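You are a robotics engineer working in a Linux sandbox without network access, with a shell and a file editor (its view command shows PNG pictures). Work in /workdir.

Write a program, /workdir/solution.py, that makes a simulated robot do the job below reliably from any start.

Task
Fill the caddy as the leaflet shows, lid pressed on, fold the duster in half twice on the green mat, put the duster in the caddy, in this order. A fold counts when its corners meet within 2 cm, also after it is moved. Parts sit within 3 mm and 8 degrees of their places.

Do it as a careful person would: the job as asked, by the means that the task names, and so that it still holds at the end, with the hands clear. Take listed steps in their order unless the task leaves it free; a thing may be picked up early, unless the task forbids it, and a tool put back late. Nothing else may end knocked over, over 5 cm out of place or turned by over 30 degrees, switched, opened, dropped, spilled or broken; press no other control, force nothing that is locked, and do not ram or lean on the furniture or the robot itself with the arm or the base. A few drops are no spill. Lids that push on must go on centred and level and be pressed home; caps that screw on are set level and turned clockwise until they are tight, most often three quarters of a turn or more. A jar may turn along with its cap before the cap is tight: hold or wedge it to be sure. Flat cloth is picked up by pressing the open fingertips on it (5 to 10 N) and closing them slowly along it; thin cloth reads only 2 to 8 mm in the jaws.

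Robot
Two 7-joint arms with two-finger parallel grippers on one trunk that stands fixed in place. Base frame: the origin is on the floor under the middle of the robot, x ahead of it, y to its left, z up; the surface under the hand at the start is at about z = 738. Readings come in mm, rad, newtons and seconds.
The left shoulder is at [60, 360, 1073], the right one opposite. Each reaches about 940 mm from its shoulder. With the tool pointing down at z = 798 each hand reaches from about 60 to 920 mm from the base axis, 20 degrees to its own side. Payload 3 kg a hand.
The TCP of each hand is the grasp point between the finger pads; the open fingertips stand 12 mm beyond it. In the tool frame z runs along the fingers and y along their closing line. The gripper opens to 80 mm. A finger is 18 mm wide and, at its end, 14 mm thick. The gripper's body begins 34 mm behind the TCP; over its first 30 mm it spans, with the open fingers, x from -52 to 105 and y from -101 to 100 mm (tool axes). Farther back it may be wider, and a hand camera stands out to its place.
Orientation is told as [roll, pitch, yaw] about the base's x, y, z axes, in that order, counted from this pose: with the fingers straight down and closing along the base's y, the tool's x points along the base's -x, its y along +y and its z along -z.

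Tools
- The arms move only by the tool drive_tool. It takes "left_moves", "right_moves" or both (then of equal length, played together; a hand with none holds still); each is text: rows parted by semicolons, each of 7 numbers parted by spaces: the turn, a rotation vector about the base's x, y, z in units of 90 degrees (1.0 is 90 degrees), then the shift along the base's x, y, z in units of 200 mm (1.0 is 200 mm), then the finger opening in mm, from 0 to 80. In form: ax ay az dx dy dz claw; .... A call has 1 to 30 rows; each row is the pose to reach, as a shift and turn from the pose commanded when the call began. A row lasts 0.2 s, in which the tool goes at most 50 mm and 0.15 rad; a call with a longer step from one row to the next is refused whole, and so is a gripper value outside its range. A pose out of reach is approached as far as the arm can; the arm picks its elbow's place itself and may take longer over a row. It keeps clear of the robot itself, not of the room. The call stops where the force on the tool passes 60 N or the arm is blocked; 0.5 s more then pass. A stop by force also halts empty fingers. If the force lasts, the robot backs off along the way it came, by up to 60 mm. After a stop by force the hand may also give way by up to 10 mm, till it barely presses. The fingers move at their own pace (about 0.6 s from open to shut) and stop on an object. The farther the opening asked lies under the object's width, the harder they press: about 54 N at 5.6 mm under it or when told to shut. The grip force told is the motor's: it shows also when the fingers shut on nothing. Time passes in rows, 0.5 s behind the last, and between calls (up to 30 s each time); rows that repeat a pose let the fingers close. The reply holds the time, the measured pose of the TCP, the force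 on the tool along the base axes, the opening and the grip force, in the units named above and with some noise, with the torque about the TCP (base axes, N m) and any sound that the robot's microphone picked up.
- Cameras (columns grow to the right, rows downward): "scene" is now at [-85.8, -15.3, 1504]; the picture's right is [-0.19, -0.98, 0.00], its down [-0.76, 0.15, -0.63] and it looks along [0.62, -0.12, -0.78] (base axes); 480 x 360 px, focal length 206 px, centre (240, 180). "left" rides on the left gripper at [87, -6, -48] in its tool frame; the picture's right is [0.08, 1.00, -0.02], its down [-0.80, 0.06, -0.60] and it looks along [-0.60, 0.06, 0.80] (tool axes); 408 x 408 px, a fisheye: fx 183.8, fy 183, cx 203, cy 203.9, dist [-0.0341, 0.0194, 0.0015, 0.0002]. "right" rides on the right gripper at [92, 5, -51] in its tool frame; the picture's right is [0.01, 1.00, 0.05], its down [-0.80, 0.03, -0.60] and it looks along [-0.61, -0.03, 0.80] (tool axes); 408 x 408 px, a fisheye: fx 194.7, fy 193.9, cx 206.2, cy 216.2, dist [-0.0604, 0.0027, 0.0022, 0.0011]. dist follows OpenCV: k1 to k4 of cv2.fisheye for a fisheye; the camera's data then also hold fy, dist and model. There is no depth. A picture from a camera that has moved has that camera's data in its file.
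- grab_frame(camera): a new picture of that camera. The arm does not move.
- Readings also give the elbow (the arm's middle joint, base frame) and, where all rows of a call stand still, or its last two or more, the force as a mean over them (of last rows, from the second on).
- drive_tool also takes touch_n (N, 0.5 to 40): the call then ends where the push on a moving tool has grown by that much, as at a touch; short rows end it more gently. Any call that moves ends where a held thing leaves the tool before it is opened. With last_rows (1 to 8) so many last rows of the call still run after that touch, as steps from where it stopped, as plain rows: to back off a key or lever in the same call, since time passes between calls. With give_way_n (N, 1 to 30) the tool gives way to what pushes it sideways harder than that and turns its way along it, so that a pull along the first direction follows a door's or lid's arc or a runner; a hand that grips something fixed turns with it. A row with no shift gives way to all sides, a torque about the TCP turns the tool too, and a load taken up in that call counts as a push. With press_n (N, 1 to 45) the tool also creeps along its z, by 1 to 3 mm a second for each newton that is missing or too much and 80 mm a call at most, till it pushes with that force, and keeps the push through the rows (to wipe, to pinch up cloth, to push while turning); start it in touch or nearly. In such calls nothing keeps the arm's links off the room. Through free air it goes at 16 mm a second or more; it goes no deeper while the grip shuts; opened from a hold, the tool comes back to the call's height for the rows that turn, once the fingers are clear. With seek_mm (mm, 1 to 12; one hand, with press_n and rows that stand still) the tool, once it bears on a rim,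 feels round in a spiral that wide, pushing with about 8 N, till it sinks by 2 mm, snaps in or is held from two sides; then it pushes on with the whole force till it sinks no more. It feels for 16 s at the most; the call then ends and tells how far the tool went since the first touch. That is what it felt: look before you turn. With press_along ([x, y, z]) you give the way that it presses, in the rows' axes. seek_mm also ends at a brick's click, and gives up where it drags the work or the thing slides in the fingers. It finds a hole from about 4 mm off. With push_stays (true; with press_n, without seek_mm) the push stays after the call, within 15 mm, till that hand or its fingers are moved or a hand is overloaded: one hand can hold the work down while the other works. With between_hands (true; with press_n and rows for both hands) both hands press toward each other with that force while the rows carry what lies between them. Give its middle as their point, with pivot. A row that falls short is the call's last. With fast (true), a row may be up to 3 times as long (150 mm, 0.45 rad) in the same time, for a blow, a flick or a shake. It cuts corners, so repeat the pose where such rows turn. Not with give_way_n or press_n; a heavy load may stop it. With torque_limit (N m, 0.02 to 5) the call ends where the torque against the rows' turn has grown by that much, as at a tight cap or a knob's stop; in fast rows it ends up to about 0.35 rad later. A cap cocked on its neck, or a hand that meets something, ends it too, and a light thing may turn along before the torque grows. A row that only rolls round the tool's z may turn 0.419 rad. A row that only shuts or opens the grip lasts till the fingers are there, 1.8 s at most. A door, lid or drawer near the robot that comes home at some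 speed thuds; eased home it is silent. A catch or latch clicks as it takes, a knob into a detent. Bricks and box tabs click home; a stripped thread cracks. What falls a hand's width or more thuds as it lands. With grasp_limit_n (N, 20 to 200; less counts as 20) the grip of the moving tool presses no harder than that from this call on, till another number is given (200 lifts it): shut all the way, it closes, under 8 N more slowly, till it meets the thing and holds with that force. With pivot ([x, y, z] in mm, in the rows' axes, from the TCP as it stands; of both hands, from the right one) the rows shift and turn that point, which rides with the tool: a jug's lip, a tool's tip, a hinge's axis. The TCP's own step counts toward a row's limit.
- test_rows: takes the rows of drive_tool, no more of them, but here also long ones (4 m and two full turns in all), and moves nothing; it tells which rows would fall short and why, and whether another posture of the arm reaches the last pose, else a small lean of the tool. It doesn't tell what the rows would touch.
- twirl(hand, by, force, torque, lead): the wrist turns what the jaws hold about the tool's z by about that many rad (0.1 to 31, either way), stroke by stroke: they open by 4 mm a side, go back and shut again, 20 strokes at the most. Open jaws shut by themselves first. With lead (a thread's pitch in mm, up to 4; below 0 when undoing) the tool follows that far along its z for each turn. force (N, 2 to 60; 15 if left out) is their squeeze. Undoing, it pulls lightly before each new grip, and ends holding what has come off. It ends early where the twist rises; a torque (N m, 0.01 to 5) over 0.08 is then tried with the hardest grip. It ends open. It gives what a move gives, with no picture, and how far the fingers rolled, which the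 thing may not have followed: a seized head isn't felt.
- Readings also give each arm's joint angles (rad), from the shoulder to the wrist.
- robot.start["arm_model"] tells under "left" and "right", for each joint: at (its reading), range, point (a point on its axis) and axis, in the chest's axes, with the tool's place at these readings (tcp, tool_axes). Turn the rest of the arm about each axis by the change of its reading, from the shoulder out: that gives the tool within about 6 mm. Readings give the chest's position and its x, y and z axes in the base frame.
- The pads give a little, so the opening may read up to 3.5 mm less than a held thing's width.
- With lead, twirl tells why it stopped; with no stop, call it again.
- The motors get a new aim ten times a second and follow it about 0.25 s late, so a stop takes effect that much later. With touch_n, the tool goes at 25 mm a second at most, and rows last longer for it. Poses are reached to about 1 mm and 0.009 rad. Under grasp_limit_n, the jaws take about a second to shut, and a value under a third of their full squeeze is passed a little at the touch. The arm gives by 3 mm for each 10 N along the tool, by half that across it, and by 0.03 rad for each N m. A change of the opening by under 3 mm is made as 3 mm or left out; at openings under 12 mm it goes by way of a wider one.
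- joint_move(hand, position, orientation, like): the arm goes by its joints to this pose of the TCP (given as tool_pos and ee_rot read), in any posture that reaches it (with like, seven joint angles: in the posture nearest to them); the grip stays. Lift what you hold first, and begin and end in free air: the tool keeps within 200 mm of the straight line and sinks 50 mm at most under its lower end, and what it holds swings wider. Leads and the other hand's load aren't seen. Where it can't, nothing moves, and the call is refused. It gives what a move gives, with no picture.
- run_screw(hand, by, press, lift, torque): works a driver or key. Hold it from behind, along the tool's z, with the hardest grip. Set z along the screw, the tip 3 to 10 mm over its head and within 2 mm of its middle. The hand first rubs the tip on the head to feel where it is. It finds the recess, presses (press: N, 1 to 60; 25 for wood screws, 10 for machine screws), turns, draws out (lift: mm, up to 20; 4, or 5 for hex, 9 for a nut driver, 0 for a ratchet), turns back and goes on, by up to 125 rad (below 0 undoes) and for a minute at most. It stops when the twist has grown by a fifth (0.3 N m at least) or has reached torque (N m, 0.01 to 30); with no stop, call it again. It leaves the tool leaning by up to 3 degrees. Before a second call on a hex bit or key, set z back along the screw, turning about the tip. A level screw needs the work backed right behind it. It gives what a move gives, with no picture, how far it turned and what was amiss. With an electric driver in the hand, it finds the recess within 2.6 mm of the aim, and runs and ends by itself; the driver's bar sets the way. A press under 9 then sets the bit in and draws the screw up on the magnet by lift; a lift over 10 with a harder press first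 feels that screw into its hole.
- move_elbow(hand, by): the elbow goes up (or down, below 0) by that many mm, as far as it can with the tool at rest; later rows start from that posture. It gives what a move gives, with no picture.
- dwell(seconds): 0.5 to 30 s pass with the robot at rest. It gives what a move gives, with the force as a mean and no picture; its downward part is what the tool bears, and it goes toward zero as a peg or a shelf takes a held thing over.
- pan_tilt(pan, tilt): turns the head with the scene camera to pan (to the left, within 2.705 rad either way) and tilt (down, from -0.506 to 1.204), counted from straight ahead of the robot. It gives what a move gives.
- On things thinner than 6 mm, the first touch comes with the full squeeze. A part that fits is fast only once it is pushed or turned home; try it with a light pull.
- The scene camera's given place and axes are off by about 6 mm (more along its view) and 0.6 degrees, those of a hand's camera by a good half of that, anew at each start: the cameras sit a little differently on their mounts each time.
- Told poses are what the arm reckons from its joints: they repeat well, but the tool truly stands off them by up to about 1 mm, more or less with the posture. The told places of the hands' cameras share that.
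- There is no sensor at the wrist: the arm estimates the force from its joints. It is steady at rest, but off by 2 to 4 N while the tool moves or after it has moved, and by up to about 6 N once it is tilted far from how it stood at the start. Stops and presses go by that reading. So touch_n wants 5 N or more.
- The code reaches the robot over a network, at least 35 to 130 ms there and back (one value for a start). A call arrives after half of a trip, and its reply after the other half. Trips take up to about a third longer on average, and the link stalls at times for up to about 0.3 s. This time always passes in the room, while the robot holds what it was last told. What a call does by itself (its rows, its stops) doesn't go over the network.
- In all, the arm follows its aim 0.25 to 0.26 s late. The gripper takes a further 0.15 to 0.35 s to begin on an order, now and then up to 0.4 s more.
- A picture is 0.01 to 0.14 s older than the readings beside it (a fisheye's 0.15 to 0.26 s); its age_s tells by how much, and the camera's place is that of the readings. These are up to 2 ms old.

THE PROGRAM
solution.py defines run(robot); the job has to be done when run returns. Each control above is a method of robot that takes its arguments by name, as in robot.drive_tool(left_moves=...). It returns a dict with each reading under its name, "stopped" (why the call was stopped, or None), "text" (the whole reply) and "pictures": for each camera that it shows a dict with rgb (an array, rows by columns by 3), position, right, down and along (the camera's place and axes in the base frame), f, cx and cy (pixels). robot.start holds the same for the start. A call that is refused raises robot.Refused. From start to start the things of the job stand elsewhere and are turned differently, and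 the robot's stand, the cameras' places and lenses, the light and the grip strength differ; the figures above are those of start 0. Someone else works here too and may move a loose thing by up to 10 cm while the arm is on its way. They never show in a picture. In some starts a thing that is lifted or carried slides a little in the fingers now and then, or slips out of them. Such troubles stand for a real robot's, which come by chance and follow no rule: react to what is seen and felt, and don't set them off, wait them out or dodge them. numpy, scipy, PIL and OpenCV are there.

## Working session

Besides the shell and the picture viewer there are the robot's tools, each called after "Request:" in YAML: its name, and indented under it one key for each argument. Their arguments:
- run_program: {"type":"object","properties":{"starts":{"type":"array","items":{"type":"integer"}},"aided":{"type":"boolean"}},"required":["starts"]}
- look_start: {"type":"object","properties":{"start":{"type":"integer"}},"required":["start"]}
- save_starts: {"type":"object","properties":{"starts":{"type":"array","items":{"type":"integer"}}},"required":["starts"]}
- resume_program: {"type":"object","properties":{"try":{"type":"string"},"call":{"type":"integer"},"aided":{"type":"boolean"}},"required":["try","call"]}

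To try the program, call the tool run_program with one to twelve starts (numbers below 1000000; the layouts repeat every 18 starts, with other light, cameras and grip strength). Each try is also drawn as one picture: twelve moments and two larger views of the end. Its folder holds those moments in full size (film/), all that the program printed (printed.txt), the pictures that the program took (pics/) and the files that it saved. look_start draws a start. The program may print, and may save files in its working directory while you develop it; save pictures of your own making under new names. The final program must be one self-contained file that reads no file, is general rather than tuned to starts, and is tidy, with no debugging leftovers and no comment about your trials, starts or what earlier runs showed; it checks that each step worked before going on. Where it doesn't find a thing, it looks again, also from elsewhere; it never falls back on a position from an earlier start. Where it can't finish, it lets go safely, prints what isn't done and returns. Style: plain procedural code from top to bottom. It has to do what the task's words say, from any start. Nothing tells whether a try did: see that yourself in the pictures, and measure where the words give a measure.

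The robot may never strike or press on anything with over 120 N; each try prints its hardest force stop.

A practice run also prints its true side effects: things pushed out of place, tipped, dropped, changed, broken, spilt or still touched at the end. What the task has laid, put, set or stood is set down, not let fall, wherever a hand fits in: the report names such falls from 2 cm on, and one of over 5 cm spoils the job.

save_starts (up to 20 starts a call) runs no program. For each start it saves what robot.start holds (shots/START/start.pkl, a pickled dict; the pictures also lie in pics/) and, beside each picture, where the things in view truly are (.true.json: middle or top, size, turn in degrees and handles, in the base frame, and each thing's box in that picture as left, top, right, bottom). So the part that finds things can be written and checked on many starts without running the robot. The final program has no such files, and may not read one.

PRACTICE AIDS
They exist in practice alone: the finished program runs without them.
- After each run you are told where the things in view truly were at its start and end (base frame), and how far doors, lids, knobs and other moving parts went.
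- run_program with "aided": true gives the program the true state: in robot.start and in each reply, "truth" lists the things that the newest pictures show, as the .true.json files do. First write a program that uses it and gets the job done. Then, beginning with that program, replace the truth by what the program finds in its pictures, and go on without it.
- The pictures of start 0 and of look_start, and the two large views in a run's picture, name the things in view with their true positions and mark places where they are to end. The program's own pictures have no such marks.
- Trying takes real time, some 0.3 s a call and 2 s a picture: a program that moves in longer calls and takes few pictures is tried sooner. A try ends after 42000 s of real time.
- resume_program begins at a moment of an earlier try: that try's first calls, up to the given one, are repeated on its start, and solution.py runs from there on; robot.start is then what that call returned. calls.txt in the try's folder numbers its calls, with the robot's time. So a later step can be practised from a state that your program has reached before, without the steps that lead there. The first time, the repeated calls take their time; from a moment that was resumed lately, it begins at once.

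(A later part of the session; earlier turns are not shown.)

```bash
cd /workdir && cat src/c_vision.py src/d_survey.py
```

```text
# ---------------------------------------------------------------- pictures

def take_picture(hand):
    """A picture from a hand camera, with its place, its axes and its tint against the mat's."""
    picture = dict(job.robot.grab_frame(camera=hand)["pictures"][hand])
    picture.update(tcp=position(hand), tool=tool_axes(hand))
    picture.update(corrected_camera(picture, job.camera_error[hand]))
    shade = np.log(cv2.GaussianBlur(picture["rgb"].astype(np.float32), (0, 0), 0.7) + 8)
    picture["tint"] = shade[..., [0, 2]] - shade[..., [1]]
    if hand not in job.mat_tint:
        grid = level_grid(above(position(hand), 0), 350, 8)
        tints = sample(picture, grid, "tint")[in_view(picture, grid) & (sample(picture, grid)[..., 1] > 35)]
        greenness = -tints[:, 0] - 0.3 * tints[:, 1]
        job.mat_tint[hand] = np.median(tints[greenness > np.percentile(greenness, 92) - 0.08], axis=0)
    picture["tint"] -= job.mat_tint[hand]
    return picture


def corrected_camera(picture, error):
    """The camera's place and axes after a shift and a turn (rad), both in tool axes."""
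    axes = np.array([picture["right"], picture["down"], picture["along"]], float)
    return {"place": np.array(picture["position"], float) + picture["tool"] @ error[:3],
            "axes": Rotation.from_rotvec(picture["tool"] @ error[3:]).apply(axes)}


def project(picture, points):
    """Pixels (column, row) of points."""
    local = (points - picture["place"]) @ picture["axes"].T
    radius = np.hypot(local[..., 0], local[..., 1]) + 1e-9
    angle = np.minimum(np.arctan2(radius, local[..., 2]), 1.5)
    scale = angle * np.polyval([*picture["dist"][::-1], 1.0], angle ** 2) / radius
    return local[..., :2] * scale[..., None] * [picture["f"], picture["fy"]] + [picture["cx"], picture["cy"]]


def in_view(picture, points):
    """Which points lie in the lens's circle and are not hidden by the hand."""
    size = np.array(picture["rgb"].shape[1::-1])
    local = (points - picture["place"]) @ picture["tool"]
    inside = np.linalg.norm(project(picture, points) - size / 2, axis=-1) < 0.475 * size.min()
    return inside & (-local[..., 0] < 1.12 * local[..., 2])


def level_grid(centre, half, cell):
    """A square of level points round centre; the first index runs along x, the second along y."""
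    steps = np.arange(-round(half / cell), round(half / cell) + 1) * cell
    x, y = np.meshgrid(centre[0] + steps, centre[1] + steps, indexing="ij")
    return np.stack([x, y, np.full_like(x, centre[2])], -1)


def sample(picture, grid, layer="rgb"):
    """What the picture shows at a grid of points."""
    pixels = project(picture, grid).astype(np.float32)
    return cv2.remap(picture[layer].astype(np.float32), pixels[..., 0], pixels[..., 1], cv2.INTER_LINEAR)


def is_mat(tint):
    return (tint[..., 0] < 0.09) & (np.abs(tint[..., 1]) < 0.16)


def is_warm(tint):
    return (tint[..., 0] > 0.14) & (tint[..., 0] - tint[..., 1] > 0.35)


def yellowness(tint):
    return -tint[..., 1] * (tint[..., 0] > 0.14)


def redness(tint):
    return tint[..., 0] + 0.6 * np.minimum(tint[..., 1], 0)


def largest_patch(mask):
    labels, count = ndimage.label(mask)
    return labels == 1 + np.bincount(labels.ravel())[1:].argmax() if count else mask


def peak(score):
    return np.unravel_index(score.argmax(), score.shape)


def correlate(image, kernel):
    return cv2.filter2D(image.astype(np.float32), -1, kernel.astype(np.float32))


def circle_scores(picture, grid, radii):
    """For each radius, how clear (0 to 1) a level circle is round each point of the grid."""
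    cell = grid[1, 0, 0] - grid[0, 0, 0]
    view = cv2.GaussianBlur(np.log(sample(picture, grid) + 12), (0, 0), max(0.75 / cell, 0.6))
    slope = np.gradient(view, axis=0) + 1j * np.gradient(view, axis=1)
    edges = in_view(picture, grid) * (slope ** 2).sum(-1) / ((np.abs(slope) ** 2).sum(-1) + 0.002 * cell)
    offsets = level_grid(np.zeros(3), max(radii) + 4 * cell, cell) @ [1, 1j, 0]
    scores = []
    for radius in radii:
        ring = np.exp(-((np.abs(offsets) - radius) / max(cell, 0.7)) ** 2)
        ring = ring / ring.sum() * np.exp(2j * np.angle(offsets))
        scores.append(correlate(edges.real, ring.real) + correlate(edges.imag, ring.imag))
    return np.array(scores)


def find_circle(picture, near, radius, within, slack=0.19):
    """The centre of a level circle of about this radius at the height of near, or None."""
    grid = level_grid(near, within + 1.2 * radius + 4, 0.5)
    scores = circle_scores(picture, grid, np.arange((1 - slack) * radius, (1 + slack) * radius, 0.5))
    scores *= np.linalg.norm(grid - near, axis=-1) <= within
    if scores.max() < 0.55:
        return None
    size, i, j = peak(scores)
    window = np.s_[i - 2:i + 3, j - 2:j + 3]
    weight = np.maximum(scores[size][window] - 0.85 * scores.max(), 0)[..., None]
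    return (grid[window] * weight).sum((0, 1)) / weight.sum()


# ---------------------------------------------------------------- the work place

def survey():
    """Look over the whole mat with both hand cameras, from other places each time, and map it."""
    job.surveys += 1
    pictures = []
    lift_hands(200)
    unwind()
    for x, y, spread, pitch in ((690, -160, 230, -8), (560, 60, 230, 0), (470, -70, 350, 15)):
        middle = above((x, y), 380) + 30 * heading(110 * job.surveys)
        move({hand: (middle + [0, spread * SIDE[hand], 0], facing(0, pitch)) for hand in HANDS}, step=45, hold=1, grip=80)
        pictures += [take_picture(hand) for hand in HANDS]
    park(*HANDS)
    unwind(0.7)
    map_work_place(pictures)
    return pictures


def lift_hands(height):
    move({hand: (above(position(hand), max(position(hand)[2] - job.table, height)), tool_axes(hand)) for hand in HANDS})


def park(*hands):
    move({hand: (above((470, 50 + 470 * SIDE[hand]), 370), facing(0)) for hand in hands}, step=45)


def unwind(limit=1.3):
    """Bring an empty arm whose elbow or wrist has swung round back to its plain posture."""
    for hand in HANDS:
        for x, y in ((600, 300), (520, 400), (660, 420)):
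            if np.abs(job.readings[hand + "_joint angles"])[[2, 4]].max() > limit:
                log('wound', hand, np.array(job.readings[hand + "_joint angles"]))
                lift_hands(370)
                park(*HANDS)
                with suppress(job.robot.Refused):
                    job.readings.update(job.robot.joint_move(hand=hand, position=above((x, y * SIDE[hand]), 370).tolist(),
                                                             orientation=[0, 0, 0], like=[0, 0, 0, 2.1, 0, 1, 0]))
                log('unwound', hand, np.array(job.readings[hand + "_joint angles"]))


def open_spot(near, room):
    """A spot of bare mat near a place, with this much room round it if there is."""
    space = np.minimum(ndimage.distance_transform_edt(job.free) * CELL, room)
    return above(job.grid[peak(space - 0.15 * np.linalg.norm(job.grid - above(near, 0), axis=-1))], 0)


def feel_table():
    """Find the height of the mat by touch."""
    pictures = survey()
    travel("right", above(open_spot(BETWEEN_HANDS, 130), TIP + 35), facing(0), grip=0)
    if not touch_down("right", 75):
        raise Setback("the mat was not felt")
    job.table = position("right")[2] - TIP
    shift(["right"], 110 * UP, grip=80)
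    map_work_place(pictures)


def map_work_place(pictures):
    """Find the mat, its free part, the caddy, the duster, the loose parts and what else is in the way."""
    grid = job.grid = level_grid(above((650, -50), 0), 750, CELL)
    views = [(in_view(picture, grid), sample(picture, grid, "tint")) for picture in pictures]
    looks = np.maximum(sum(seen for seen, _ in views), 1)
    free = sum(seen & is_mat(tint) for seen, tint in views) > 0
    free = job.free = largest_patch(ndimage.binary_opening(free, iterations=2))
    if free.sum() * CELL ** 2 < 350 ** 2:
        raise Setback("the green mat is not in view")
    corners = cv2.boxPoints(cv2.minAreaRect(grid[free][:, :2].astype(np.float32)))
    job.mat = np.array([above(corner, 0) for corner in corners])
    taken = ~free & (depth_inside(job.mat, grid) > 12) & np.any([seen for seen, _ in views], axis=0)

    warmth = np.min([np.where(seen, tint[..., 0], 1) for seen, tint in views], axis=0)
    caddy = rough_caddy(grid, free, taken * np.minimum(warmth, 0.4))
    job.caddy, job.guesses = job.caddy or caddy, {"caddy": caddy.centre}
    near_mat = ndimage.distance_transform_edt(~free) * CELL < 25
    in_caddy = depth_inside(caddy_outline(), grid) > -15
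    likely = taken & (near_mat | in_caddy)
    for name in ("tin", "lid"):
        level = grid + height_of(name) * UP
        rings = sum(circle_scores(picture, level, [job.scale * RADIUS[name]])[0] for picture in pictures)
        yellow = sum(in_view(picture, level) * yellowness(sample(picture, level, "tint")).clip(0, 0.3) for picture in pictures)
        yellow = np.minimum(ndimage.uniform_filter(yellow / looks, 7), 0.18)
        job.guesses[name] = best_places(grid, likely * yellow * rings / (looks + 0.5))
    level = grid + HEIGHT["brush"] / 2 * UP
    red = sum(in_view(picture, level) * redness(sample(picture, level, "tint")) for picture in pictures) / looks
    job.guesses["brush"] = best_places(grid, likely * (ndimage.gaussian_filter(red, 1.2) - 0.5 * ndimage.gaussian_filter(red, 8)))

    warm = sum(seen & is_warm(tint) for seen, tint in views) / looks > 0.6
    duster = largest_patch(ndimage.binary_opening(ndimage.binary_closing(taken & warm & ~in_caddy), iterations=2))
    job.things = {"duster": grid[::2, ::2][duster[::2, ::2]] + HEIGHT["duster"] * UP}
    taken &= ~in_caddy & ~ndimage.binary_dilation(duster, iterations=3)
    bulky = ndimage.binary_opening(taken, iterations=18)
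    bulky = ndimage.binary_dilation(bulky, iterations=18, mask=ndimage.binary_opening(taken, iterations=2))
    inward = ndimage.distance_transform_edt(bulky) * CELL
    job.things["others"] = (grid + np.minimum(40 + 3 * inward, TALL)[..., None] * UP)[::3, ::3][bulky[::3, ::3]]
    small = ndimage.binary_opening(taken & ~bulky)
    job.things["parts"] = grid[::2, ::2][small[::2, ::2]] + HEIGHT["tin"] * UP
    sideways = max(job.mat[1] - job.mat[0], job.mat[2] - job.mat[1], key=lambda edge: abs(unit(edge)[1]))
    sideways = sideways * np.sign(sideways @ (job.caddy.centre - job.mat.mean(0)))
    beyond = (grid - job.mat.mean(0) - sideways / 2) @ unit(sideways)
    fence = grid[::4, ::4][((abs(beyond - 62) < 6) & (depth_inside(job.mat, grid) > -70))[::4, ::4]]
    job.things["beside the mat"] = np.concatenate([fence + height * UP for height in range(20, 221, 40)])


def depth_inside(outline, points):
    """How far points lie inside a convex outline; below zero outside."""
    depths = []
    for corner, following in zip(outline, np.roll(outline, -1, axis=0)):
        normal = unit(np.cross(UP, following - corner))
        depths.append((points - corner) @ normal * np.sign((outline.mean(0) - corner) @ normal))
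    return np.min(depths, axis=0)


def rectangle(centre, yaw, length, width):
    return np.array([centre + a * length / 2 * heading(yaw) + b * width / 2 * heading(yaw + 90)
                     for a, b in ((1, 1), (-1, 1), (-1, -1), (1, -1))])


def best_places(grid, score, count=3):
    """The highest peaks of a score, best first."""
    places = []
    for _ in range(count):
        places.append(grid[peak(score)])
        score = np.where(np.linalg.norm(grid - places[-1], axis=-1) < 60, -1, score)
    return places


def rough_caddy(grid, free, warmth):
    """Middle and yaw of the caddy, as the best wood-coloured rectangle of its size with mat round it."""
    offsets = level_grid(np.zeros(3), 230, CELL)
    best = (-np.inf,)
    for yaw in range(-90, 90, 4):
        depth = depth_inside(rectangle(np.zeros(3), yaw, *CADDY_SIZE), offsets)
        inside, rim = np.clip(depth + 15, 0, 25), np.clip(20 - abs(depth + 20), 0, None)
        score = correlate(free, rim / rim.sum()) + correlate(8 * warmth - 4 * free, inside / inside.sum())
        if score.max() > best[0]:
            best = (score.max(), grid[peak(score)], yaw)
    return SimpleNamespace(centre=best[1], yaw=best[2])


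def caddy_outline():
    return rectangle(job.caddy.centre, job.caddy.yaw, *(job.scale * np.array(CADDY_SIZE)))


def caddy_place(name, height=0.0):
    ahead, left = job.scale * np.array(IN_CADDY[name])
    return above(job.caddy.centre + ahead * heading(job.caddy.yaw) + left * heading(job.caddy.yaw + 90), height)


def height_of(name):
    return job.scale * HEIGHT[name]


def forget(place, radius):
    """Take a part off the map of what is in the way."""
    for name in ("parts", "duster"):
        points = job.things[name]
        job.things[name] = points[np.linalg.norm(points[:, :2] - place[:2], axis=1) > radius]


# ---------------------------------------------------------------- keeping clear

def ground(points):
    """Height of the caddy's surface at these places; zero on the mat."""
    tray = depth_inside(rectangle(caddy_place("tray"), job.caddy.yaw, *[job.scale * CADDY_SIZE[1]] * 2), points)
    return np.select([tray > 9, tray > -3, depth_inside(caddy_outline(), points) > 0],
                     [height_of("tray"), height_of("wall"), height_of("block")], 0.0)


def obstacles():
    """Points on the tops of all things that a hand could meet."""
    grid = level_grid(above(job.caddy.centre, 0), 200, 8).reshape(-1, 3)
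    stowed = [level_grid(caddy_place(seat, height), radius, radius / 2).reshape(-1, 3)
              for seat, (radius, top) in job.stowed.items() for height in np.arange(top, 25, -20)]
    return np.concatenate([(grid + ground(grid)[:, None] * UP)[ground(grid) > 0], *job.things.values(), *stowed])


def hand_boxes(grip, load=None):
    """Fingertips, fingers, body, camera, wrist and load as (low, high) corners in tool axes."""
    carried = [[load.points.min(0).clip(max=-12), load.points.max(0)]] if load else []
    return np.array([[[-9, -grip / 2 - 14, -12], [9, grip / 2 + 14, TIP]],
                     [[-13, -grip / 2 - 40, -34], [13, grip / 2 + 40, -12]],
                     [[-45, -101, -120], [40, 101, -34]],
                     [[40, -28, -80], [108, 28, -33]],
                     [[-60, -60, -280], [60, 60, -120]]] + carried)


def clearance(point, axes, boxes, points):
    """Least distance of points from the boxes of a hand at a pose; below zero inside."""
    local = (points - point) @ axes
    local = local[(np.abs(local[:, :2]) < 150).all(1)]
    gaps = np.abs(local[:, None] - boxes.mean(1)) - (boxes[:, 1] - boxes[:, 0]) / 2
    return gaps.max(-1).min(initial=100)


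def ranked_poses(hand, choices, grip, load=None):
    """The (point, axes) of choices (point, axes, drawback) that the hand can take, best first."""
    points, boxes, ranked = obstacles(), hand_boxes(grip, load), []
    yaw_now = tilt_and_yaw(hand, position(hand), tool_axes(hand))[1]
    for point, axes, drawback in choices:
        spare = reach_left(hand, point, axes)
        room = clearance(point, axes, boxes, points) if spare > 5 else -np.inf
        if room > -6:
            turn = abs(tilt_and_yaw(hand, point, axes)[1] - yaw_now)
            ranked.append((3 * min(room, 20) + min(spare, 50) - 0.1 * turn - drawback, point, axes))
    return [entry[1:] for entry in sorted(ranked, key=lambda entry: -entry[0])]


def route(hand, point, axes):
    """Stops that lead up, across and down to a pose; a load is carried as low as can be."""
    load = job.load.get(hand)
    points, boxes, heights = obstacles(), hand_boxes(opening(hand), load), []
    way = [(position(hand), tool_axes(hand))] + [row[:2] for row in rows_through([{hand: (point, axes)}], 24 if load else 38)[hand]]
    for place, place_axes in way:
        height = 14 - (load.points @ place_axes[2]).min() if load else max(place[2] - job.table, 100)
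        while height < 380 and clearance(above(place, height), place_axes, boxes, points) < 16:
            height += 6
        heights.append(height)
    heights = ndimage.maximum_filter1d(heights, 3 if load else 5)
    return [{hand: (above(place, height), place_axes)} for (place, place_axes), height in zip(way, heights)] + [{hand: (point, axes)}]


def travel(hand, point, axes, **options):
    arrive(*route(hand, point, axes), step=25 if hand in job.load else 40, **options)


def travel_to_best(hand, poses, back=0.0, **options):
    """Go to the first of the poses that the arm can get to, or that far above it; give the pose."""
    if not job.load:
        unwind(1.6)
    for _ in range(10):
        if not poses:
            break
        point, axes = poses[0]
        if in_reach(*route(hand, point + back * UP, axes), {hand: (point, axes)}):
            travel(hand, point + back * UP, axes, **options)
            return point, axes
        poses = sorted(poses[1:], key=lambda pose: np.sum(pose[1] * axes) > 2.85)  # unlike poses first
    raise Setback(f"a place is out of the {hand} hand's reach")
```

```bash
cd /workdir && cat src/e_parts.py
```

```text
# ---------------------------------------------------------------- close looks

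def viewpoints(hand, place, distance=115):
    """Poses that bring the hand camera over a place, or as nearly so as reach and room allow."""
    choices = []
    inward = heading(bearing(SHOULDER[hand] - place))
    for short, pitch in ((0, 10), (0, 25), (50, 10), (50, 30), (100, -10)):
        for yaw in range(0, 360, 15):
            axes = facing(yaw, pitch)
            if short < 100 or heading(yaw) @ inward < -0.7:
                choices.append((place + distance * UP + short * inward - axes @ CAMERA, axes, 1.5 * short + 2 * abs(pitch - 10)))
    return ranked_poses(hand, choices, 80, job.load.get(hand))


def look_at(hand, place, distance=115):
    travel_to_best(hand, viewpoints(hand, place, distance), hold=1)
    return take_picture(hand)


def take_turn(place):
    """The right hand wherever it reaches with ease, else the nearer one; the other makes way."""
    right_reaches = apart(place, SHOULDER["right"]) < max(740, apart(place, SHOULDER["left"]))
    unwind()
    park("left" if right_reaches else "right")
    return "right" if right_reaches else "left"


def close_looks(guesses, height, distance):
    """Look down on one guess after the other; give the hand, its picture and the point at that height each time."""
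    for guess in guesses:
        hand, near = take_turn(guess), above(guess, ground(guess) + height)
        try:
            picture = look_at(hand, near, distance)
        except Setback:
            continue
        yield hand, picture, near


def sight_seat(name, distance=115):
    """Look down on the recess or the hole, and put the caddy where it is seen."""
    expected = caddy_place(name, height_of("block"))
    found = find_circle(look_at("right", expected, distance), expected, job.scale * RADIUS[name], distance / 3)
    if found is None:
        job.caddy.centre = job.guesses["caddy"]
        raise Setback(f"the caddy's {name} is not where it was expected")
    job.caddy.centre = job.caddy.centre + found - expected
    return found


def measure_caddy():
    """Find the caddy's recess and hole, and from them its place, its yaw and the size of the things."""
    for last in (False, True):
        try:
            recess = sight_seat("recess", 150)
            break
        except Setback:
            job.caddy.yaw += 180
            if last:
                raise
    expected = caddy_place("hole", height_of("block"))
    picture = look_at("right", (recess + expected) / 2, 150)
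    recess = find_circle(picture, recess, job.scale * RADIUS["recess"], 15)
    hole = find_circle(picture, expected, job.scale * RADIUS["hole"], 30)
    if recess is None or hole is None:
        raise Setback("the caddy's hole was not found")
    job.scale = apart(recess, hole) / apart(IN_CADDY["recess"], IN_CADDY["hole"])
    job.caddy.yaw = bearing(recess - hole) - 90
    job.caddy.centre = above(job.caddy.centre + recess - caddy_place("recess"), 0)


def calibrate_camera():
    """See the recess and the hole from several sides, and work out how the right camera sits on its hand."""
    names = ("recess", "hole")
    seats = np.array([caddy_place(name, height_of("block")) for name in names])
    sightings = []
    for seat, turn, distance in ((0, 0, 110), (1, 0, 110), (1, 150, 110), (0, 150, 110), (0, 150, 230), (0, 0, 230)):
        wanted = facing(bearing(seats[0] - SHOULDER["right"]) + turn)
        poses = viewpoints("right", seats[seat], distance)
        travel_to_best("right", sorted(poses, key=lambda pose: -round(np.sum(pose[1] * wanted), 2)), hold=1)
        picture = take_picture("right")
        for index, name in enumerate(names):
            found = find_circle(picture, seats[index], job.scale * RADIUS[name], 18)
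            if found is not None:
                sightings.append((picture, index, project(picture, found)))

    def misfits(values):
        places = seats + np.c_[values[6:].reshape(2, 2), [0, 0]]
        pixels = [project({**picture, **corrected_camera(picture, values[:6])}, places[index]) - pixel
                  for picture, index, pixel in sightings]
        return np.concatenate([*pixels, 0.5 * values[:6] / [3, 3, 3, 0.005, 0.005, 0.005]])

    fit = least_squares(misfits, np.zeros(10), loss="soft_l1")
    log('calib', len(sightings), fit.x[:3], np.degrees(fit.x[3:6]), np.abs(fit.fun).max())
    if len(sightings) < 7 or np.percentile(np.abs(fit.fun), 85) > 1.5:
        raise Setback("the views of the caddy do not agree")
    job.camera_error["right"] = fit.x[:6]


def find_caddy():
    job.caddy = None
    feel_table()
    measure_caddy()
    calibrate_camera()
    measure_caddy()


# ---------------------------------------------------------------- picking up and setting down

def lowest_grasp(axes, grip):
    """Height of the TCP at which the fingertips just clear what lies under them."""
    return 1.5 + np.abs(axes[2]) @ [9, grip / 2 + 14, TIP]


def grasp(hand, point, axes, width, extent):
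    """Come down gently round a part, whose outer points are extent, and shut the fingers on it."""
    if go(hand, point, axes, step=5, touch_n=8) and position(hand)[2] > point[2] + 3:
        raise Setback("the fingers met something on their way down")
    work_fingers([hand], [0, 0], grasp_limit_n=200)
    job.load[hand] = SimpleNamespace(width=width, axes=axes, points=(extent - position(hand)) @ axes)
    check_hold(hand)


def holds(hand):
    return hand in job.load and abs(opening(hand) - job.load[hand].width) < 7


def check_hold(hand):
    if not holds(hand):
        raise Setback("the fingers do not hold the part")


def let_go(hand, wider=20):
    job.load.pop(hand, None)
    work_fingers([hand], [min(opening(hand) + wider, 80)] * 2)


def set_down(hand, spot, turns=range(0, 360, 20), pitch=0):
    """Lay what the hand holds on the mat, tipped by pitch and turned by one of the angles (the first are liked best)."""
    load = job.load[hand]
    axes = turned(load.axes[:, 1], pitch) @ load.axes
    point = above(spot, -(load.points @ axes[2]).min())
    travel_to_best(hand, ranked_poses(hand, [(point, turned(UP, turn) @ axes, 3 * rank) for rank, turn in enumerate(turns)], 80), back=8)
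    check_hold(hand)
    touch_down(hand, 10)
    let_go(hand)
    shift([hand], 110 * UP)


def fit_in(point, axes, depth, push, hops=()):
    """Lower the held part into its seat, which it enters by that depth, and push it in; give what is left to go.

    If it lands on the rim, it is tried that many hops aside, or without any it feels its way in."""
    for hop in (0, *hops):
        go_exactly("right", point + hop + (depth + 12) * UP, axes)
        check_hold("right")
        touch_down("right", depth + 20)
        log('touched', position("right") - point, force("right"))
        if position("right")[2] < point[2] + 0.6 * depth:
            break
        if not hops:
            work_fingers(["right"], [0] * 3, press_n=12, press_along=[0, 0, -1], seek_mm=5)
            log('sought', position("right") - point)
    press_down("right", push)
    log('pressed', position("right") - point, force("right"), opening("right"))
    return position("right")[2] - point[2]


# ---------------------------------------------------------------- the tin and its lid

def find_round(name, picture, near, within):
    """The middle of the top of the tin or the lid, or None; only the lid has a label inside its rim."""
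    found = find_circle(picture, near, job.scale * RADIUS[name], within, 0.13)
    if found is None or is_warm(sample(picture, level_grid(found, 12, 1), "tint")).mean() < 0.5:
        return None
    label = find_circle(picture, found, job.scale * RADIUS["label"], 5, 0.1)
    if name == "lid":
        return label
    return found if label is None else None


def yellowness_at(picture, point):
    return np.median(yellowness(sample(picture, level_grid(point, 7, 1), "tint")))


def find_lying_tin(picture, near):
    """The middle and the axis of the tin if it lies on its side, and how yellow its band is; else None."""
    grid, radius = level_grid(near, 70, 1), job.scale * RADIUS["tin"]
    yellow = yellowness(sample(picture, grid, "tint")) * in_view(picture, grid)
    band = grid[largest_patch(ndimage.binary_opening(yellow > max(0.5 * np.percentile(yellow, 99), 0.2), iterations=2))]
    if len(band) < radius ** 2 or np.abs(band - near).max() > 68:
        return None
    middle = band.mean(0)
    across, along, _ = np.linalg.svd(band - middle, full_matrices=False)[2]
    log('band', len(band), np.ptp(band @ across), np.ptp(band @ along), yellowness_at(picture, middle))
    if abs(np.ptp(band @ across) - 2 * radius) > 12 or abs(np.ptp(band @ along) - 0.8 * radius) > 8:
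        return None
    return above(middle, ground(middle) + radius), along, yellowness_at(picture, middle)


def rim(name, middle, axis=UP):
    """Points round the rim of the tin or the lid."""
    spoke = job.scale * RADIUS[name] * unit(np.cross(axis, [1, 1, 1]))
    return np.array([middle + turned(axis, angle) @ spoke for angle in range(0, 360, 20)])


def right_tin(hand, middle, along, band):
    """Stand the lying tin up on the open mat; if it can't be taken from its open end, lay it handy there."""
    forget(middle, 55)
    spot, radius, half = open_spot(BETWEEN_HANDS, 130), job.scale * RADIUS["tin"], height_of("tin") / 2
    extent = np.concatenate([rim("tin", middle + end * half * along, along) for end in (-1, 1)])
    for turn in (0, 180):
        axes = facing(bearing(along) + turn, -8)
        roomy = clearance(middle, axes, hand_boxes(80), obstacles()) > 4 and reach_left(hand, middle, axes) > 5
        if roomy and in_reach(*route(hand, middle, axes)):
            travel(hand, middle + 20 * UP, axes, grip=80, hold=1)
            if yellowness_at(take_picture(hand), middle + half * axes[:, 0]) > 0.55 * band:
                grasp(hand, middle, axes, 2 * radius, extent)
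                return set_down(hand, spot, pitch=62)
    choices = [(middle + rise * UP, facing(bearing(along) + turn, pitch), pitch - 3 * rise)
               for turn, rise in ((90, 15), (270, 15), (0, 5), (180, 5)) for pitch in (0, 20, 35)]
    point, axes = travel_to_best(hand, ranked_poses(hand, choices, 70), back=35, grip=70)
    grasp(hand, point, axes, 2 * (half if abs(axes[:, 1] @ along) > 0.5 else radius), extent)
    handy = bearing(spot - SHOULDER["right"]) - bearing(along) + np.array([0, 180, 20, 200, -20, 160])
    return set_down(hand, spot, handy)


def pick_round(name, guesses):
    """Take the tin or the lid in the upright right hand, bringing it nearer first if need be.

    Gives the middle of its underside in tool axes."""
    for hand, picture, near in close_looks(guesses, height_of(name), 115):
        top = find_round(name, picture, near, 40)
        if top is not None:
            break
        lying = find_lying_tin(picture, near) if name == "tin" else None
        if lying:
            right_tin(hand, *lying)
            raise Setback("the tin had fallen on its side")
    else:
        raise Setback(f"the {name} was not found")
    forget(top, 45)
    upright = hand == "right" and apart(top, SHOULDER[hand]) < 780
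    foot, choices = top - height_of(name) * UP, []
    for pitch in (0,) if upright else (0, 10, 20, 30, 40, -10, -20):
        for yaw in range(0, 360, 15):
            axes = facing(yaw, pitch)
            choices.append((foot + max(0.85 * height_of(name), lowest_grasp(axes, 80)) * UP, axes, 2 * abs(pitch)))
    point, axes = travel_to_best(hand, ranked_poses(hand, choices, 80), back=25, grip=80)
    grasp(hand, point, axes, 2 * job.scale * RADIUS[name], rim(name, foot))
    if upright:
        return (foot - position(hand)) @ tool_axes(hand) * [1, 0, 1]
    spot = open_spot(BETWEEN_HANDS, 110)
    set_down(hand, spot)
    return pick_round(name, [spot])


def upright_choices(seat, foot):
    """Poses of the upright hand that bring a point, given in tool axes, to a seat."""
    return [(seat - facing(yaw) @ foot, facing(yaw), 0) for yaw in job.caddy.yaw + np.arange(0, 360, 15)]


def put_round(name, seat, depth, push):
    """Fetch the tin or the lid and fit its underside to a seat, which it enters by that depth."""
    poses = ranked_poses("right", upright_choices(seat, pick_round(name, job.guesses[name])), 70)
    fit_in(*travel_to_best("right", poses, back=depth + 20), depth, push)
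    let_go("right", 14)
    shift(["right"], 50 * UP)


def top_in_recess(name, aside=0):
    """The middle of the top of the tin or the lid if it is seen over the recess, from that far aside; else None."""
    top = caddy_place("recess", height_of("recess") + height_of("closed tin" if name == "lid" else "tin"))
    return find_round(name, look_at("right", top + aside * heading(job.caddy.yaw + 90)), top, 35)


def tin_is_seated():
    """Whether the tin stands upright at the height that the recess gives it."""
    straight = top_in_recess("tin")
    aslant = None if straight is None else top_in_recess("tin", 90)
    log('tin seen', straight is not None and straight - caddy_place("recess"), aslant is not None and aslant - straight)
    return aslant is not None and apart(aslant, straight) < 3 and apart(straight, caddy_place("recess")) < 20


def seat_tin():
    """Stand the tin in the caddy's recess."""
    survey()
    if not tin_is_seated():
        put_round("tin", above(sight_seat("recess", 125), height_of("recess")), height_of("block") - height_of("recess"), 12)
        if not tin_is_seated():
            raise Setback("the tin does not stand in its recess")
    job.stowed["recess"] = (job.scale * RADIUS["lid"], height_of("recess") + height_of("tin") - 3)


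def set_lid():
    """Set the lid on the tin."""
    survey()
    top = top_in_recess("tin")
    if top is None:
        job.caddy.centre = job.guesses["caddy"]
        raise Setback("the tin is not where it was put")
    job.caddy.centre = above(job.caddy.centre + top - caddy_place("recess"), 0)
    overlap = height_of("tin") + height_of("lid") - height_of("closed tin")
    put_round("lid", top - overlap * UP, overlap, 20)


def close_tin():
    """Put the lid on the tin and press it home."""
    if top_in_recess("lid") is None:
        set_lid()
    top = top_in_recess("lid")
    if top is None:
        raise Setback("the lid does not lie on the tin")
    travel_to_best("right", ranked_poses("right", upright_choices(top + 14 * UP, [0, 0, TIP]), 0), grip=0, hold=2)
    touch_down("right", 18)
    press_down("right", 40)
    proud = position("right")[2] - TIP - top[2]
    log('lid proud', proud, force("right"))
    shift(["right"], 30 * UP)
    work_fingers(["right"], [80, 80])
    if proud < -2.5:
        raise Setback("the lid does not lie on the tin")
    if proud > 2.5:
        foot, axes = top + (proud - height_of("lid")) * UP, tool_axes("right")
        grasp("right", foot + lowest_grasp(axes, 80) * UP, axes, 2 * job.scale * RADIUS["lid"], rim("lid", foot))
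        raise Setback("the lid did not go home")


# ---------------------------------------------------------------- the brush

def find_brush(picture, near):
    """The end of the red handle and the level direction from it to the bristles, or None."""
    grid = level_grid(near, 120, 1)
    red = redness(sample(picture, grid, "tint")) * in_view(picture, grid)
    handle = grid[largest_patch(ndimage.binary_opening(red > np.percentile(red, [75, 99.3]) @ [0.35, 0.65], iterations=2))]
    if len(handle) < 700:
        return None
    along = np.linalg.svd(handle - handle.mean(0), full_matrices=False)[2][0]
    spread = (handle - handle.mean(0)) @ along
    if abs(np.ptp(spread) / (job.scale * HANDLE_LENGTH) - 1) > 0.15:
        return None
    along *= -np.sign(spread.min() + spread.max())  # the handle thickens toward the bristles
    return handle.mean(0) - 0.543 * job.scale * HANDLE_LENGTH * along, along


def slanted_grasp(place, yaw):
    """The grasp of a lying brush from which a quarter turn of the hand stands it on its handle."""
    axes = facing(yaw, 43)
    return above(place, ground(place) + lowest_grasp(axes, 50)), axes


def pick_brush(guesses, turned_round=False):
    """Take the brush aslant in the right hand, laying it handy first if need be.

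    Gives its handle's end and its direction in tool axes."""
    width, length = height_of("brush"), job.scale * BRUSH_LENGTH
    for hand, picture, near in close_looks(guesses, width / 2, 135):
        found = find_brush(picture, near)
        if found:
            break
    else:
        raise Setback("the brush was not found")
    end, along = found
    for share in np.linspace(0, 1, 9):
        forget(end + share * length * along, 24)
    extent = np.concatenate([rectangle(end + length / 2 * along + side * width / 2 * UP, bearing(along), length, width)
                             for side in (-1, 1)])
    slanted = slanted_grasp(end + 0.7 * length * along, bearing(along))
    if hand == "right" and ranked_poses(hand, [(*slanted, 0)], 62) and in_reach(*route(hand, *slanted)):
        travel(hand, slanted[0] + 25 * UP, slanted[1], grip=50)
        grasp(hand, *slanted, width, extent)
        return (end - width / 6 * UP - position(hand)) @ tool_axes(hand) * [1, 0, 1], unit(along + 0.035 * UP) @ slanted[1]
    if turned_round:
        raise Setback("the brush does not lie handy")

    middle, choices = end + 0.57 * length * along, []
    for turn in (0, 180):
        for pitch, roll in ((0, 0), (20, 0), (35, 0), (-15, 0), (0, 12), (0, -12), (20, 12), (20, -12)):
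            axes = facing(bearing(along) + turn, pitch, roll)
            choices.append((above(middle, ground(middle) + lowest_grasp(axes, 45)), axes, abs(pitch) + 4 * abs(roll)))
    grasp(hand, *travel_to_best(hand, ranked_poses(hand, choices, 45), back=25, grip=45), width, extent)
    spot = open_spot(BETWEEN_HANDS, 130)
    yaws = bearing(spot - SHOULDER["right"]) + np.array([80, 60, 100, 120, 40, 140, 160, -60, -80])
    set_down(hand, spot, [yaw - bearing(along) for yaw in yaws if ranked_poses("right", [(*slanted_grasp(spot, yaw), 0)], 80)])
    return pick_brush([spot], True)


def brush_stands():
    """Whether the red handle is seen to rise from the caddy's hole."""
    hole, picture = caddy_place("hole", height_of("block")), look_at("right", caddy_place("recess"), 230)
    across = unit(np.cross(hole - picture["place"], UP))
    lines = np.array([[hole + height * UP + side * across for side in range(-30, 31)] for height in (15, 22, 30)])
    warmth = np.percentile(sample(picture, lines, "tint")[..., 0], [45, 88], axis=1)
    log('brush stands', warmth)
    return warmth[1].min() > 0.55 and (warmth[1] - warmth[0]).min() > 0.2


def set_brush():
    """Put the brush's handle into the caddy's hole."""
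    survey()
    hole = sight_seat("hole")
    end, along = pick_brush(job.guesses["brush"])
    lying = tool_axes("right") @ along
    upright = turned(np.cross(lying, UP), np.degrees(np.arccos(lying[2]))) @ tool_axes("right")
    floor, depth = above(hole, height_of("hole")), height_of("block") - height_of("hole")
    choices = [(floor - turned(UP, turn) @ upright @ end, turned(UP, turn) @ upright, 0) for turn in range(0, 360, 10)]
    if shift(["right"], 22 * UP, step=8):
        raise Setback("the brush slipped")
    point, axes = travel_to_best("right", ranked_poses("right", choices, 40), back=depth + 20, hold=1)
    seen = find_circle(take_picture("right"), hole, job.scale * RADIUS["hole"], 15)
    log('brush', tt('wax brush'), hole, seen is not None and seen - hole, bearing(axes[:, 2]) - job.caddy.yaw, np.array(job.readings['right_joint angles']))
    if seen is None or apart(seen, hole) > 5:
        raise Setback("the caddy's hole is not where it was")
    hops = [size * heading(bearing(axes[:, 2]) + turn) for size in (3, 6) for turn in (0, 180, 60, 120, 240, 300)]
    if fit_in(point, axes, depth, 12, hops[:8]) > 0.65 * depth:
        raise Setback("the brush did not enter its hole")
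    let_go("right")
    go("right", position("right") - 60 * tool_axes("right")[:, 2], step=15)
    shift(["right"], 100 * UP)


def stand_brush():
    """Stand the brush on its handle in the caddy's hole."""
    if not brush_stands():
        set_brush()
        if not brush_stands():
            raise Setback("the brush does not stand in its hole")
    job.stowed["hole"] = (14, height_of("hole") + job.scale * BRUSH_LENGTH)
```

```bash
cd /workdir && cat dev/build.sh dev/x_full.py dev/x_once.py dev/x_twice.py dev/x_cloth.py; cat dev/lib.py; ls dev; cat dev/sub.py
```

```text
#!/bin/bash
# build.sh [experiment]  : dev build with hooks; no argument: final build
cd /workdir
if [ -z "$1" ]; then cat src/*.py > solution.py; else cat src/*.py dev/hooks.py "$@" > solution.py; fi
python -m py_compile solution.py && python -m pyflakes solution.py 2>/dev/null | head
def run(robot):
    try:
        dev_begin(robot); DEV.keep = False; DEV.limit = 800
        persist(find_caddy, 3)
        for step in (seat_tin, close_tin, stand_brush): persist(step, 7)
        DEV.keep = True; snap('right', 'filled'); log('FILLED', job.scale); DEV.short = 1
        DEV.limit = job.readings['time_s'] + 1000
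        persist(fold_once, 3); persist(fold_again, 2); persist(stow_duster, 2); log('DONE')
    except Exception as e:
        log('CRASH', traceback.format_exc()[-600:])
    DEV.keep = True; snap('right', 'end')
import glob
def run(robot):
    s = os.getcwd().split('start')[-1]
    try:
        dev_resume(robot, sorted(glob.glob(f'/workdir/runs/*_start{s}/snap*hang.pkl'))[-1][14:]); DEV.limit = job.readings['time_s'] + 500; DEV.short = 1
        duster = see_duster(bench(120), 280)
        line_up(duster, job.ahead - 90 - duster.yaw)
        persist(fold_again, 1); persist(stow_duster, 1)
    except Exception as e:
        log('CRASH', traceback.format_exc()[-400:])
    snap('right', 'end')
import glob
def run(robot):
    s = os.getcwd().split('start')[-1]
    try:
        dev_resume(robot, sorted(glob.glob(f'/workdir/runs/*_start{s}/snap*hang.pkl'))[-1][14:]); DEV.limit = job.readings['time_s'] + 500; DEV.short = 1
        duster = see_duster(bench(120), 280)
        line_up(duster, job.ahead - 90 - duster.yaw)
        persist(fold_again, 1)
    except Exception as e:
        log('CRASH', traceback.format_exc()[-400:])
    snap('right', 'end')
import glob
def run(robot):
    s = os.getcwd().split('start')[-1]
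    try:
        dev_resume(robot, sorted(glob.glob(f'/workdir/runs/*_start{s}/snap*filled.pkl'))[-1][14:]); DEV.limit = job.readings['time_s'] + 800
        persist(fold_once, 2); persist(fold_again, 1); persist(stow_duster, 1)
    except Exception as e:
        log('CRASH', traceback.format_exc()[-400:])
    snap('right', 'end')
import sys, glob, pickle, json, os
sys.path.insert(0, '/workdir/dev')
import vis
for f in sorted(glob.glob('/workdir/src/*.py')): exec(compile(open(f).read(), f, 'exec'))
np.set_printoptions(precision=2, suppress=True, linewidth=200)
def fix(p):
    p.setdefault('place', np.array(p['position'], float)); p.setdefault('axes', np.array([p['right'], p['down'], p['along']], float)); return p
def load(f): return fix(pickle.load(open(f, 'rb')))
def alltruth(pics):
    T = {}
    for p in pics: T.update(vis.things(p))
    return T
class FakeRobot:
    def grab_frame(s, camera): return {'pictures': {camera: s.p}}
def retake(f):
    p = pickle.load(open(f, 'rb')); h = 'left' if '_left_' in f else 'right'
    job.robot = FakeRobot(); job.robot.p = p; job.readings = {}
    for k, (pos, ax, op) in p['tools'].items():
        job.readings.update({k + '_tool_pos': pos, k + '_ee_rot': Rotation.from_matrix(ax @ TOOL_DOWN.T).as_euler('xyz'), k + '_grip_width': op})
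    if 'state' in p: job.__dict__.update(p['state'])
    return take_picture(h)
def reset():
    job.__dict__.clear(); job.camera_error = {h: np.zeros(6) for h in HANDS}; job.mat_tint = {}; job.table = 738.; job.caddy = None; job.scale = 1.0
def draw_map(pics, f=0.75):
    g = job.grid; im = np.zeros(g.shape); n = np.zeros(g.shape[:2])
    for p in pics: v = in_view(p, g); im += sample(p, g) * v[..., None]; n += v
    im = (im / np.maximum(n, 1)[..., None])[..., ::-1].astype(np.uint8).copy()
    px = lambda q: (int((q[1] - g[0, 0, 1]) / CELL), int((q[0] - g[0, 0, 0]) / CELL))
    im[job.free ^ ndimage.binary_erosion(job.free)] = (0, 255, 0)
    for k, c in (('others', (255, 0, 0)), ('parts', (255, 255, 255)), ('duster', (0, 0, 0))):
        for q in job.things.get(k, []): im[px(q)[::-1]] = c
    for o in (job.mat, caddy_outline()): cv2.polylines(im, [np.array([px(q) for q in o])], True, (255, 0, 255))
    for k, c in (('tin', (0, 255, 255)), ('lid', (255, 255, 0)), ('brush', (0, 0, 255))): cv2.circle(im, px(job.guesses[k][0]), 14, c, 1)
    return im[::-1, ::-1][50:-70].copy()
def from_png(run, n):
    f = glob.glob(f'/workdir/runs/{run}/pics/{n:03d}_*.png')[0]; h = 'left' if 'left' in f else 'right'
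    p = json.load(open(f[:-3] + 'json')); p['rgb'] = cv2.imread(f)[..., ::-1].copy()
    for g in sorted(glob.glob(f'/workdir/runs/{run}/snap*.pkl'))[:1]: job.__dict__.update(pickle.load(open(g, 'rb'))['state'])
    ax = np.array([p['right'], p['down'], p['along']]).T @ np.array([[0, 1, 0], [-0.8, 0, -0.6], [-0.6, 0, 0.8]])
    job.robot = FakeRobot(); job.robot.p = p
    job.readings = {h + '_tool_pos': np.array(p['position']) - ax @ CAMERA, h + '_ee_rot': Rotation.from_matrix(ax @ TOOL_DOWN.T).as_euler('xyz')}
    return take_picture(h)
def at_call(run, call):
    calls = [int(l.split()[0]) for l in open(f'/workdir/runs/{run}/calls.txt') if 'grab_frame' in l]
    ns = sorted(int(os.path.basename(f).split('_')[0]) for f in glob.glob(f'/workdir/runs/{run}/pics/*.png'))
    ns = [n for n in ns if n]; return dict(zip(calls[::-1], ns[::-1]))[max(c for c in calls if c <= call)]
def begin(run, table=738.):
    reset(); job.table = table; job.stowed = {}
    for n in sorted(int(os.path.basename(f).split('_')[0]) for f in glob.glob(f'/workdir/runs/{run}/pics/*.png') if not os.path.basename(f).startswith('000'))[:2]: from_png(run, n)
base0.py
both.sh
build.sh
colours.py
crop.py
heaps.txt
hooks.py
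jaws.py
kin.py
layouts.pkl
lib.py
maps.py
masks.py
old_cloth_060.py
pics.py
plans.py
queue.txt
sheet.py
side.py
snaps.py
src_070
src_079
src_092
sub.py
summ.py
top.py
trayreach.py
vis.py
x_cloth.py
x_collect.py
x_full.py
x_once.py
x_parts.py
x_paths.py
x_rel.py
x_scoop.py
x_stow.py
x_try.py
x_twice.py
def sub(f, a, b):
    s = open('/workdir/' + f).read(); assert s.count(a) >= 1, (f, a); open('/workdir/' + f, 'w').write(s.replace(a, b))
def cut(f, a, b, new=''):
    s = open('/workdir/' + f).read(); i = s.index(a); j = s.index(b, i) if b else len(s); open('/workdir/' + f, 'w').write(s[:i] + new + s[j:])
```

```bash
cd /workdir && cat dev/hooks.py dev/summ.py dev/crop.py dev/x_parts.py; cat dev/x_try.py; ls runs | tail -15
```

```text
# ---- development hooks
import pickle, time, sys, copy, traceback
DEV = SimpleNamespace(n=0, truth={}, tag='', t0=time.time(), log=open('log.txt', 'w'), keep=True, calls=0, last={}, limit=1e9)
def log(*a):
    txt = ' '.join(np.array2string(x, precision=1, suppress_small=True, separator=',', max_line_width=999).replace('\n', '').replace(' ', '') if isinstance(x, np.ndarray) else ('%.2f' % x if isinstance(x, (float, np.floating)) else str(x)) for x in a)
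    DEV.log.write('[%d %.0f] %s\n' % (DEV.calls, job.readings['time_s'], txt)); DEV.log.flush()
def note_truth(r):
    tr = r.get('truth') or []
    if isinstance(tr, dict): tr = tr['things']
    for t in tr: DEV.truth[t['name'] + ('_top' if 'top' in t else '')] = t
def where(): return '<'.join([f.name for f in traceback.extract_stack()[::-1] if f.filename == traceback.extract_stack()[-1].filename and f.name not in ('where', 'call', 'drive', 'move', 'go', 'run', 'take_picture', 'snap')][:3])
class Spy:
    def __init__(s, robot):
        s.r = robot; s.start = robot.start; s.Refused = robot.Refused; note_truth(robot.start); DEV.calls = 0
    def __getattr__(s, name):
        def call(**k):
            if job.readings['time_s'] > DEV.limit: DEV.limit = 1e9; raise TimeoutError('time cap')
            r = getattr(s.r, name)(**k); DEV.calls += 1; note_truth(r); DEV.last = r
            if r.get('stopped') and 'as much as was asked' not in r['stopped']: log('STOP', where(), r['stopped'][:110])
            if name == 'drive_tool' and 'short' in r['text'] and getattr(DEV, 'short', 0): log('FELL', where(), *[np.array(r[h + '_joint angles']) for h in HANDS], r['text'][max(r['text'].index('short') - 60, 0):][:170].replace('\n', ' '))
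            if name == 'test_rows' and 'short' in r['text'] and getattr(DEV, 'short', 0): log('SHORT', where(), r['text'][:150])
            ex = {k: v for k, v in r.items() if 'sound' in k or 'heard' in k or 'microphone' in k}
            if ex: log('SOUND', where(), ex)
            return r
        return call
_take_picture = take_picture
def take_picture(camera):
    p = _take_picture(camera); DEV.n += 1
    if DEV.keep and 'survey' not in where():
        d = {k: v for k, v in p.items() if k != 'tint'}; d['truth'] = DEV.last.get('truth'); d['table'] = getattr(job, 'table', None); d['tools'] = {h: (position(h), tool_axes(h), opening(h)) for h in HANDS}
        d['state'] = {k: v for k, v in job.__dict__.items() if k not in ('robot', 'readings', 'grid')}; d['call'] = DEV.calls
        pickle.dump(d, open('snap_%03d_%s_%s.pkl' % (DEV.n, camera, DEV.tag or where().replace('look_at<', '').split('<')[0]), 'wb'))
    return p
def snap(camera, tag):
    DEV.tag = tag; p = take_picture(camera); DEV.tag = ''; return p
def true(name, key='centre'): return np.array(DEV.truth[name][key], float)
def dev_begin(robot):
    job.robot = Spy(robot); job.readings = dict(robot.start)
    if 'left_tool_pos' not in job.readings: job.readings.update(robot.dwell(seconds=0.5))
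    job.grip = {h: min(opening(h), 80) if job.readings[h + '_gripper_force'] < 5 else 0 for h in HANDS}
    job.camera_error = {h: np.zeros(6) for h in HANDS}; job.mat_tint = {}; job.table = 740.; job.caddy = None; job.scale = 1.0; job.surveys = 0; job.load = {}; job.stowed = {}; job.empty_tray = None
def dev_resume(robot, f):
    dev_begin(robot); st = pickle.load(open('/workdir/runs/' + f, 'rb'))['state']; st.pop('grip'); job.__dict__.update(st)
    if isinstance(job.stowed, list): job.stowed = {'recess': (28, 49), 'hole': (14, 2 + job.scale * BRUSH_LENGTH)}
def tt(n): t = DEV.truth.get(n); return t and (t['centre'], t['tilt'], t['foot_top_z'])
import os
def variant():
    q = open('/workdir/dev/queue.txt').read().split('\n')
    n = max(int(d[:3]) for d in os.listdir('/workdir/runs') if d[:3].isdigit())
    try: n = int(os.path.basename(os.getcwd())[:3])
    except Exception: pass
    return q[1 + n - int(q[0])].split()
def corners(): return true('duster', 'own_corners') - job.table * UP
def gaps():
    c = corners(); return np.array([np.linalg.norm(c[i] - c[j]) for i, j in ((0, 1), (2, 3), (1, 2), (3, 0), (0, 2), (1, 3))]).round().astype(int)
def trace(tag, *a, pics=['right']):
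    for h in pics: snap(h, tag)
    if 'duster' not in DEV.truth: return log(tag, *a)
    c = corners(); d = c - job.edge * [1, 1, 0]; b = np.c_[d @ heading(job.ahead), d @ heading(job.ahead + 90), c[:, 2]].round().astype(int)
    log(tag, *a, '|', b, DEV.truth['duster']['lies_open'], gaps())
def in_bench(c): d = c - job.edge; return np.c_[d @ heading(job.ahead), d @ heading(job.ahead + 90), d[:, 2]].round().astype(int)
import sys,glob,re
for d in sorted(glob.glob(f'/workdir/runs/{sys.argv[1]}_start*'), key=lambda d:int(d.split('start')[1])):
    out=[]
    for l in open(d+'/log.txt'):
        m=re.match(r'\[(\d+) (\d+)\] (\S+) ?(.*)',l)
        if not m: continue
        c,t,k,r=m.groups(); g=re.findall(r'\[([-\d,]+)\]$',r); g=sorted(map(int,g[0].split(','))) if g else None
        if k=='draped': out.append(r.split()[-2][1:] if '|' in r else r.split()[0])
        elif k=='measured': out.append('sk%s(%s)'%(r.split()[1], g and g[5]-g[4]))
        elif k=='ONCE': out.append(f'ONCE@{c}:{g and g[:2]}')
        elif k=='turned': out.append(f't{g and g[:2]}')
        elif k in('TWICE','STOWED','PUT','READY','stroked'):
            import numpy as np
            C=g and np.array(eval(r.split('| ')[1].split()[0])); h=g and round(np.linalg.norm(C[:,None,:2]-C[:,:2],axis=2).max())
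            out.append(f'{k}@{c}:{g and g[-1]}/{h}' if k!='stroked' else f's{g and g[-1]}/{h}')
        elif k=='scooped': out.append('sc('+r.split('[')[0].replace('0 ',' ').strip()+f')={g and (g[:2] if g[-1]>100 else g[-1])}')
        elif k=='contrast' and float(r.split()[0])>0.05 and 'c' not in [o[0] for o in out]: out.append('c'+r.split()[0])
        elif k=='strip': out.append(f'strip{g and g[:2]}')
        elif k in('FELL','SHORT'): out.append(k)
        elif k=='FILLED': out.append(f'FILLED@{c}/{t}s')
        elif k in('SETBACK','STOP'): out.append(f'<{k}@{c} {r[:60]}>')
        elif k in('pinched','stack','lifted'): out.append(k[0]+'('+r.split('|')[0].replace('pinched ','').replace('.00','').replace('0 ',' ').strip()+')')
        elif k in('CADDY','way'): out.append(k if k!='way' else 'way'+r.replace(' ',','))
        elif k in('CRASH','drawn','DONE'): out.append(k)
    print(d.split('start')[1]+':',' '.join(out).replace(', ',','))
import sys,glob,cv2,pickle,numpy as np
sys.path.insert(0,'/workdir/dev'); import vis
ims=[]
for a in sys.argv[3:]:
    r,ns=a.split(':')
    for n in ns.split(','):
        for f in sorted(glob.glob(f'/workdir/runs/{r}*/'+(f'snap_{int(n):03d}_*' if n.isdigit() else f'snap_*{n}*'))):
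            p=pickle.load(open(f,'rb')); s=float(sys.argv[2]); im=p['rgb'][::-1,::-1,::-1][40:210,70:330].astype(np.float32)
            im=(255*(im/np.percentile(im,99)).clip(0,1)**0.8).astype(np.uint8)
            im=cv2.resize(im,None,fx=s,fy=s,interpolation=cv2.INTER_CUBIC); cv2.putText(im,f.split('start')[1].replace('/snap_',':')[:-4].replace('_right','').replace('_left',''),(3,15),0,0.45,(0,0,255),1); ims.append(im)
vis.tile(ims,int(sys.argv[1]),'/tmp/a.png')
def run(robot):
    try:
        dev_resume(robot, '074_start25/snap_037_right_close_looks.pkl'); DEV.limit = job.readings['time_s'] + 300
        persist(seat_tin, 5)
    except Exception as e:
        log('CRASH', traceback.format_exc()[-600:])
    snap('right', 'end')
def run(robot):
    dev_resume(robot, '083_start34/' + [f for f in os.listdir('/workdir/runs/083_start34') if 'TWICE' in f][0]); DEV.limit = job.readings['time_s'] + 500
    v = variant(); log('variant', *v); DEV.short = 1
    DEV.over = float(v[0])
    stow_duster()
101_start112
102_start112
103_start112
104_start160
104_start161
104_start162
104_start163
104_start164
104_start165
104_start166
104_start167
104_start168
104_start169
104_start170
104_start171
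```

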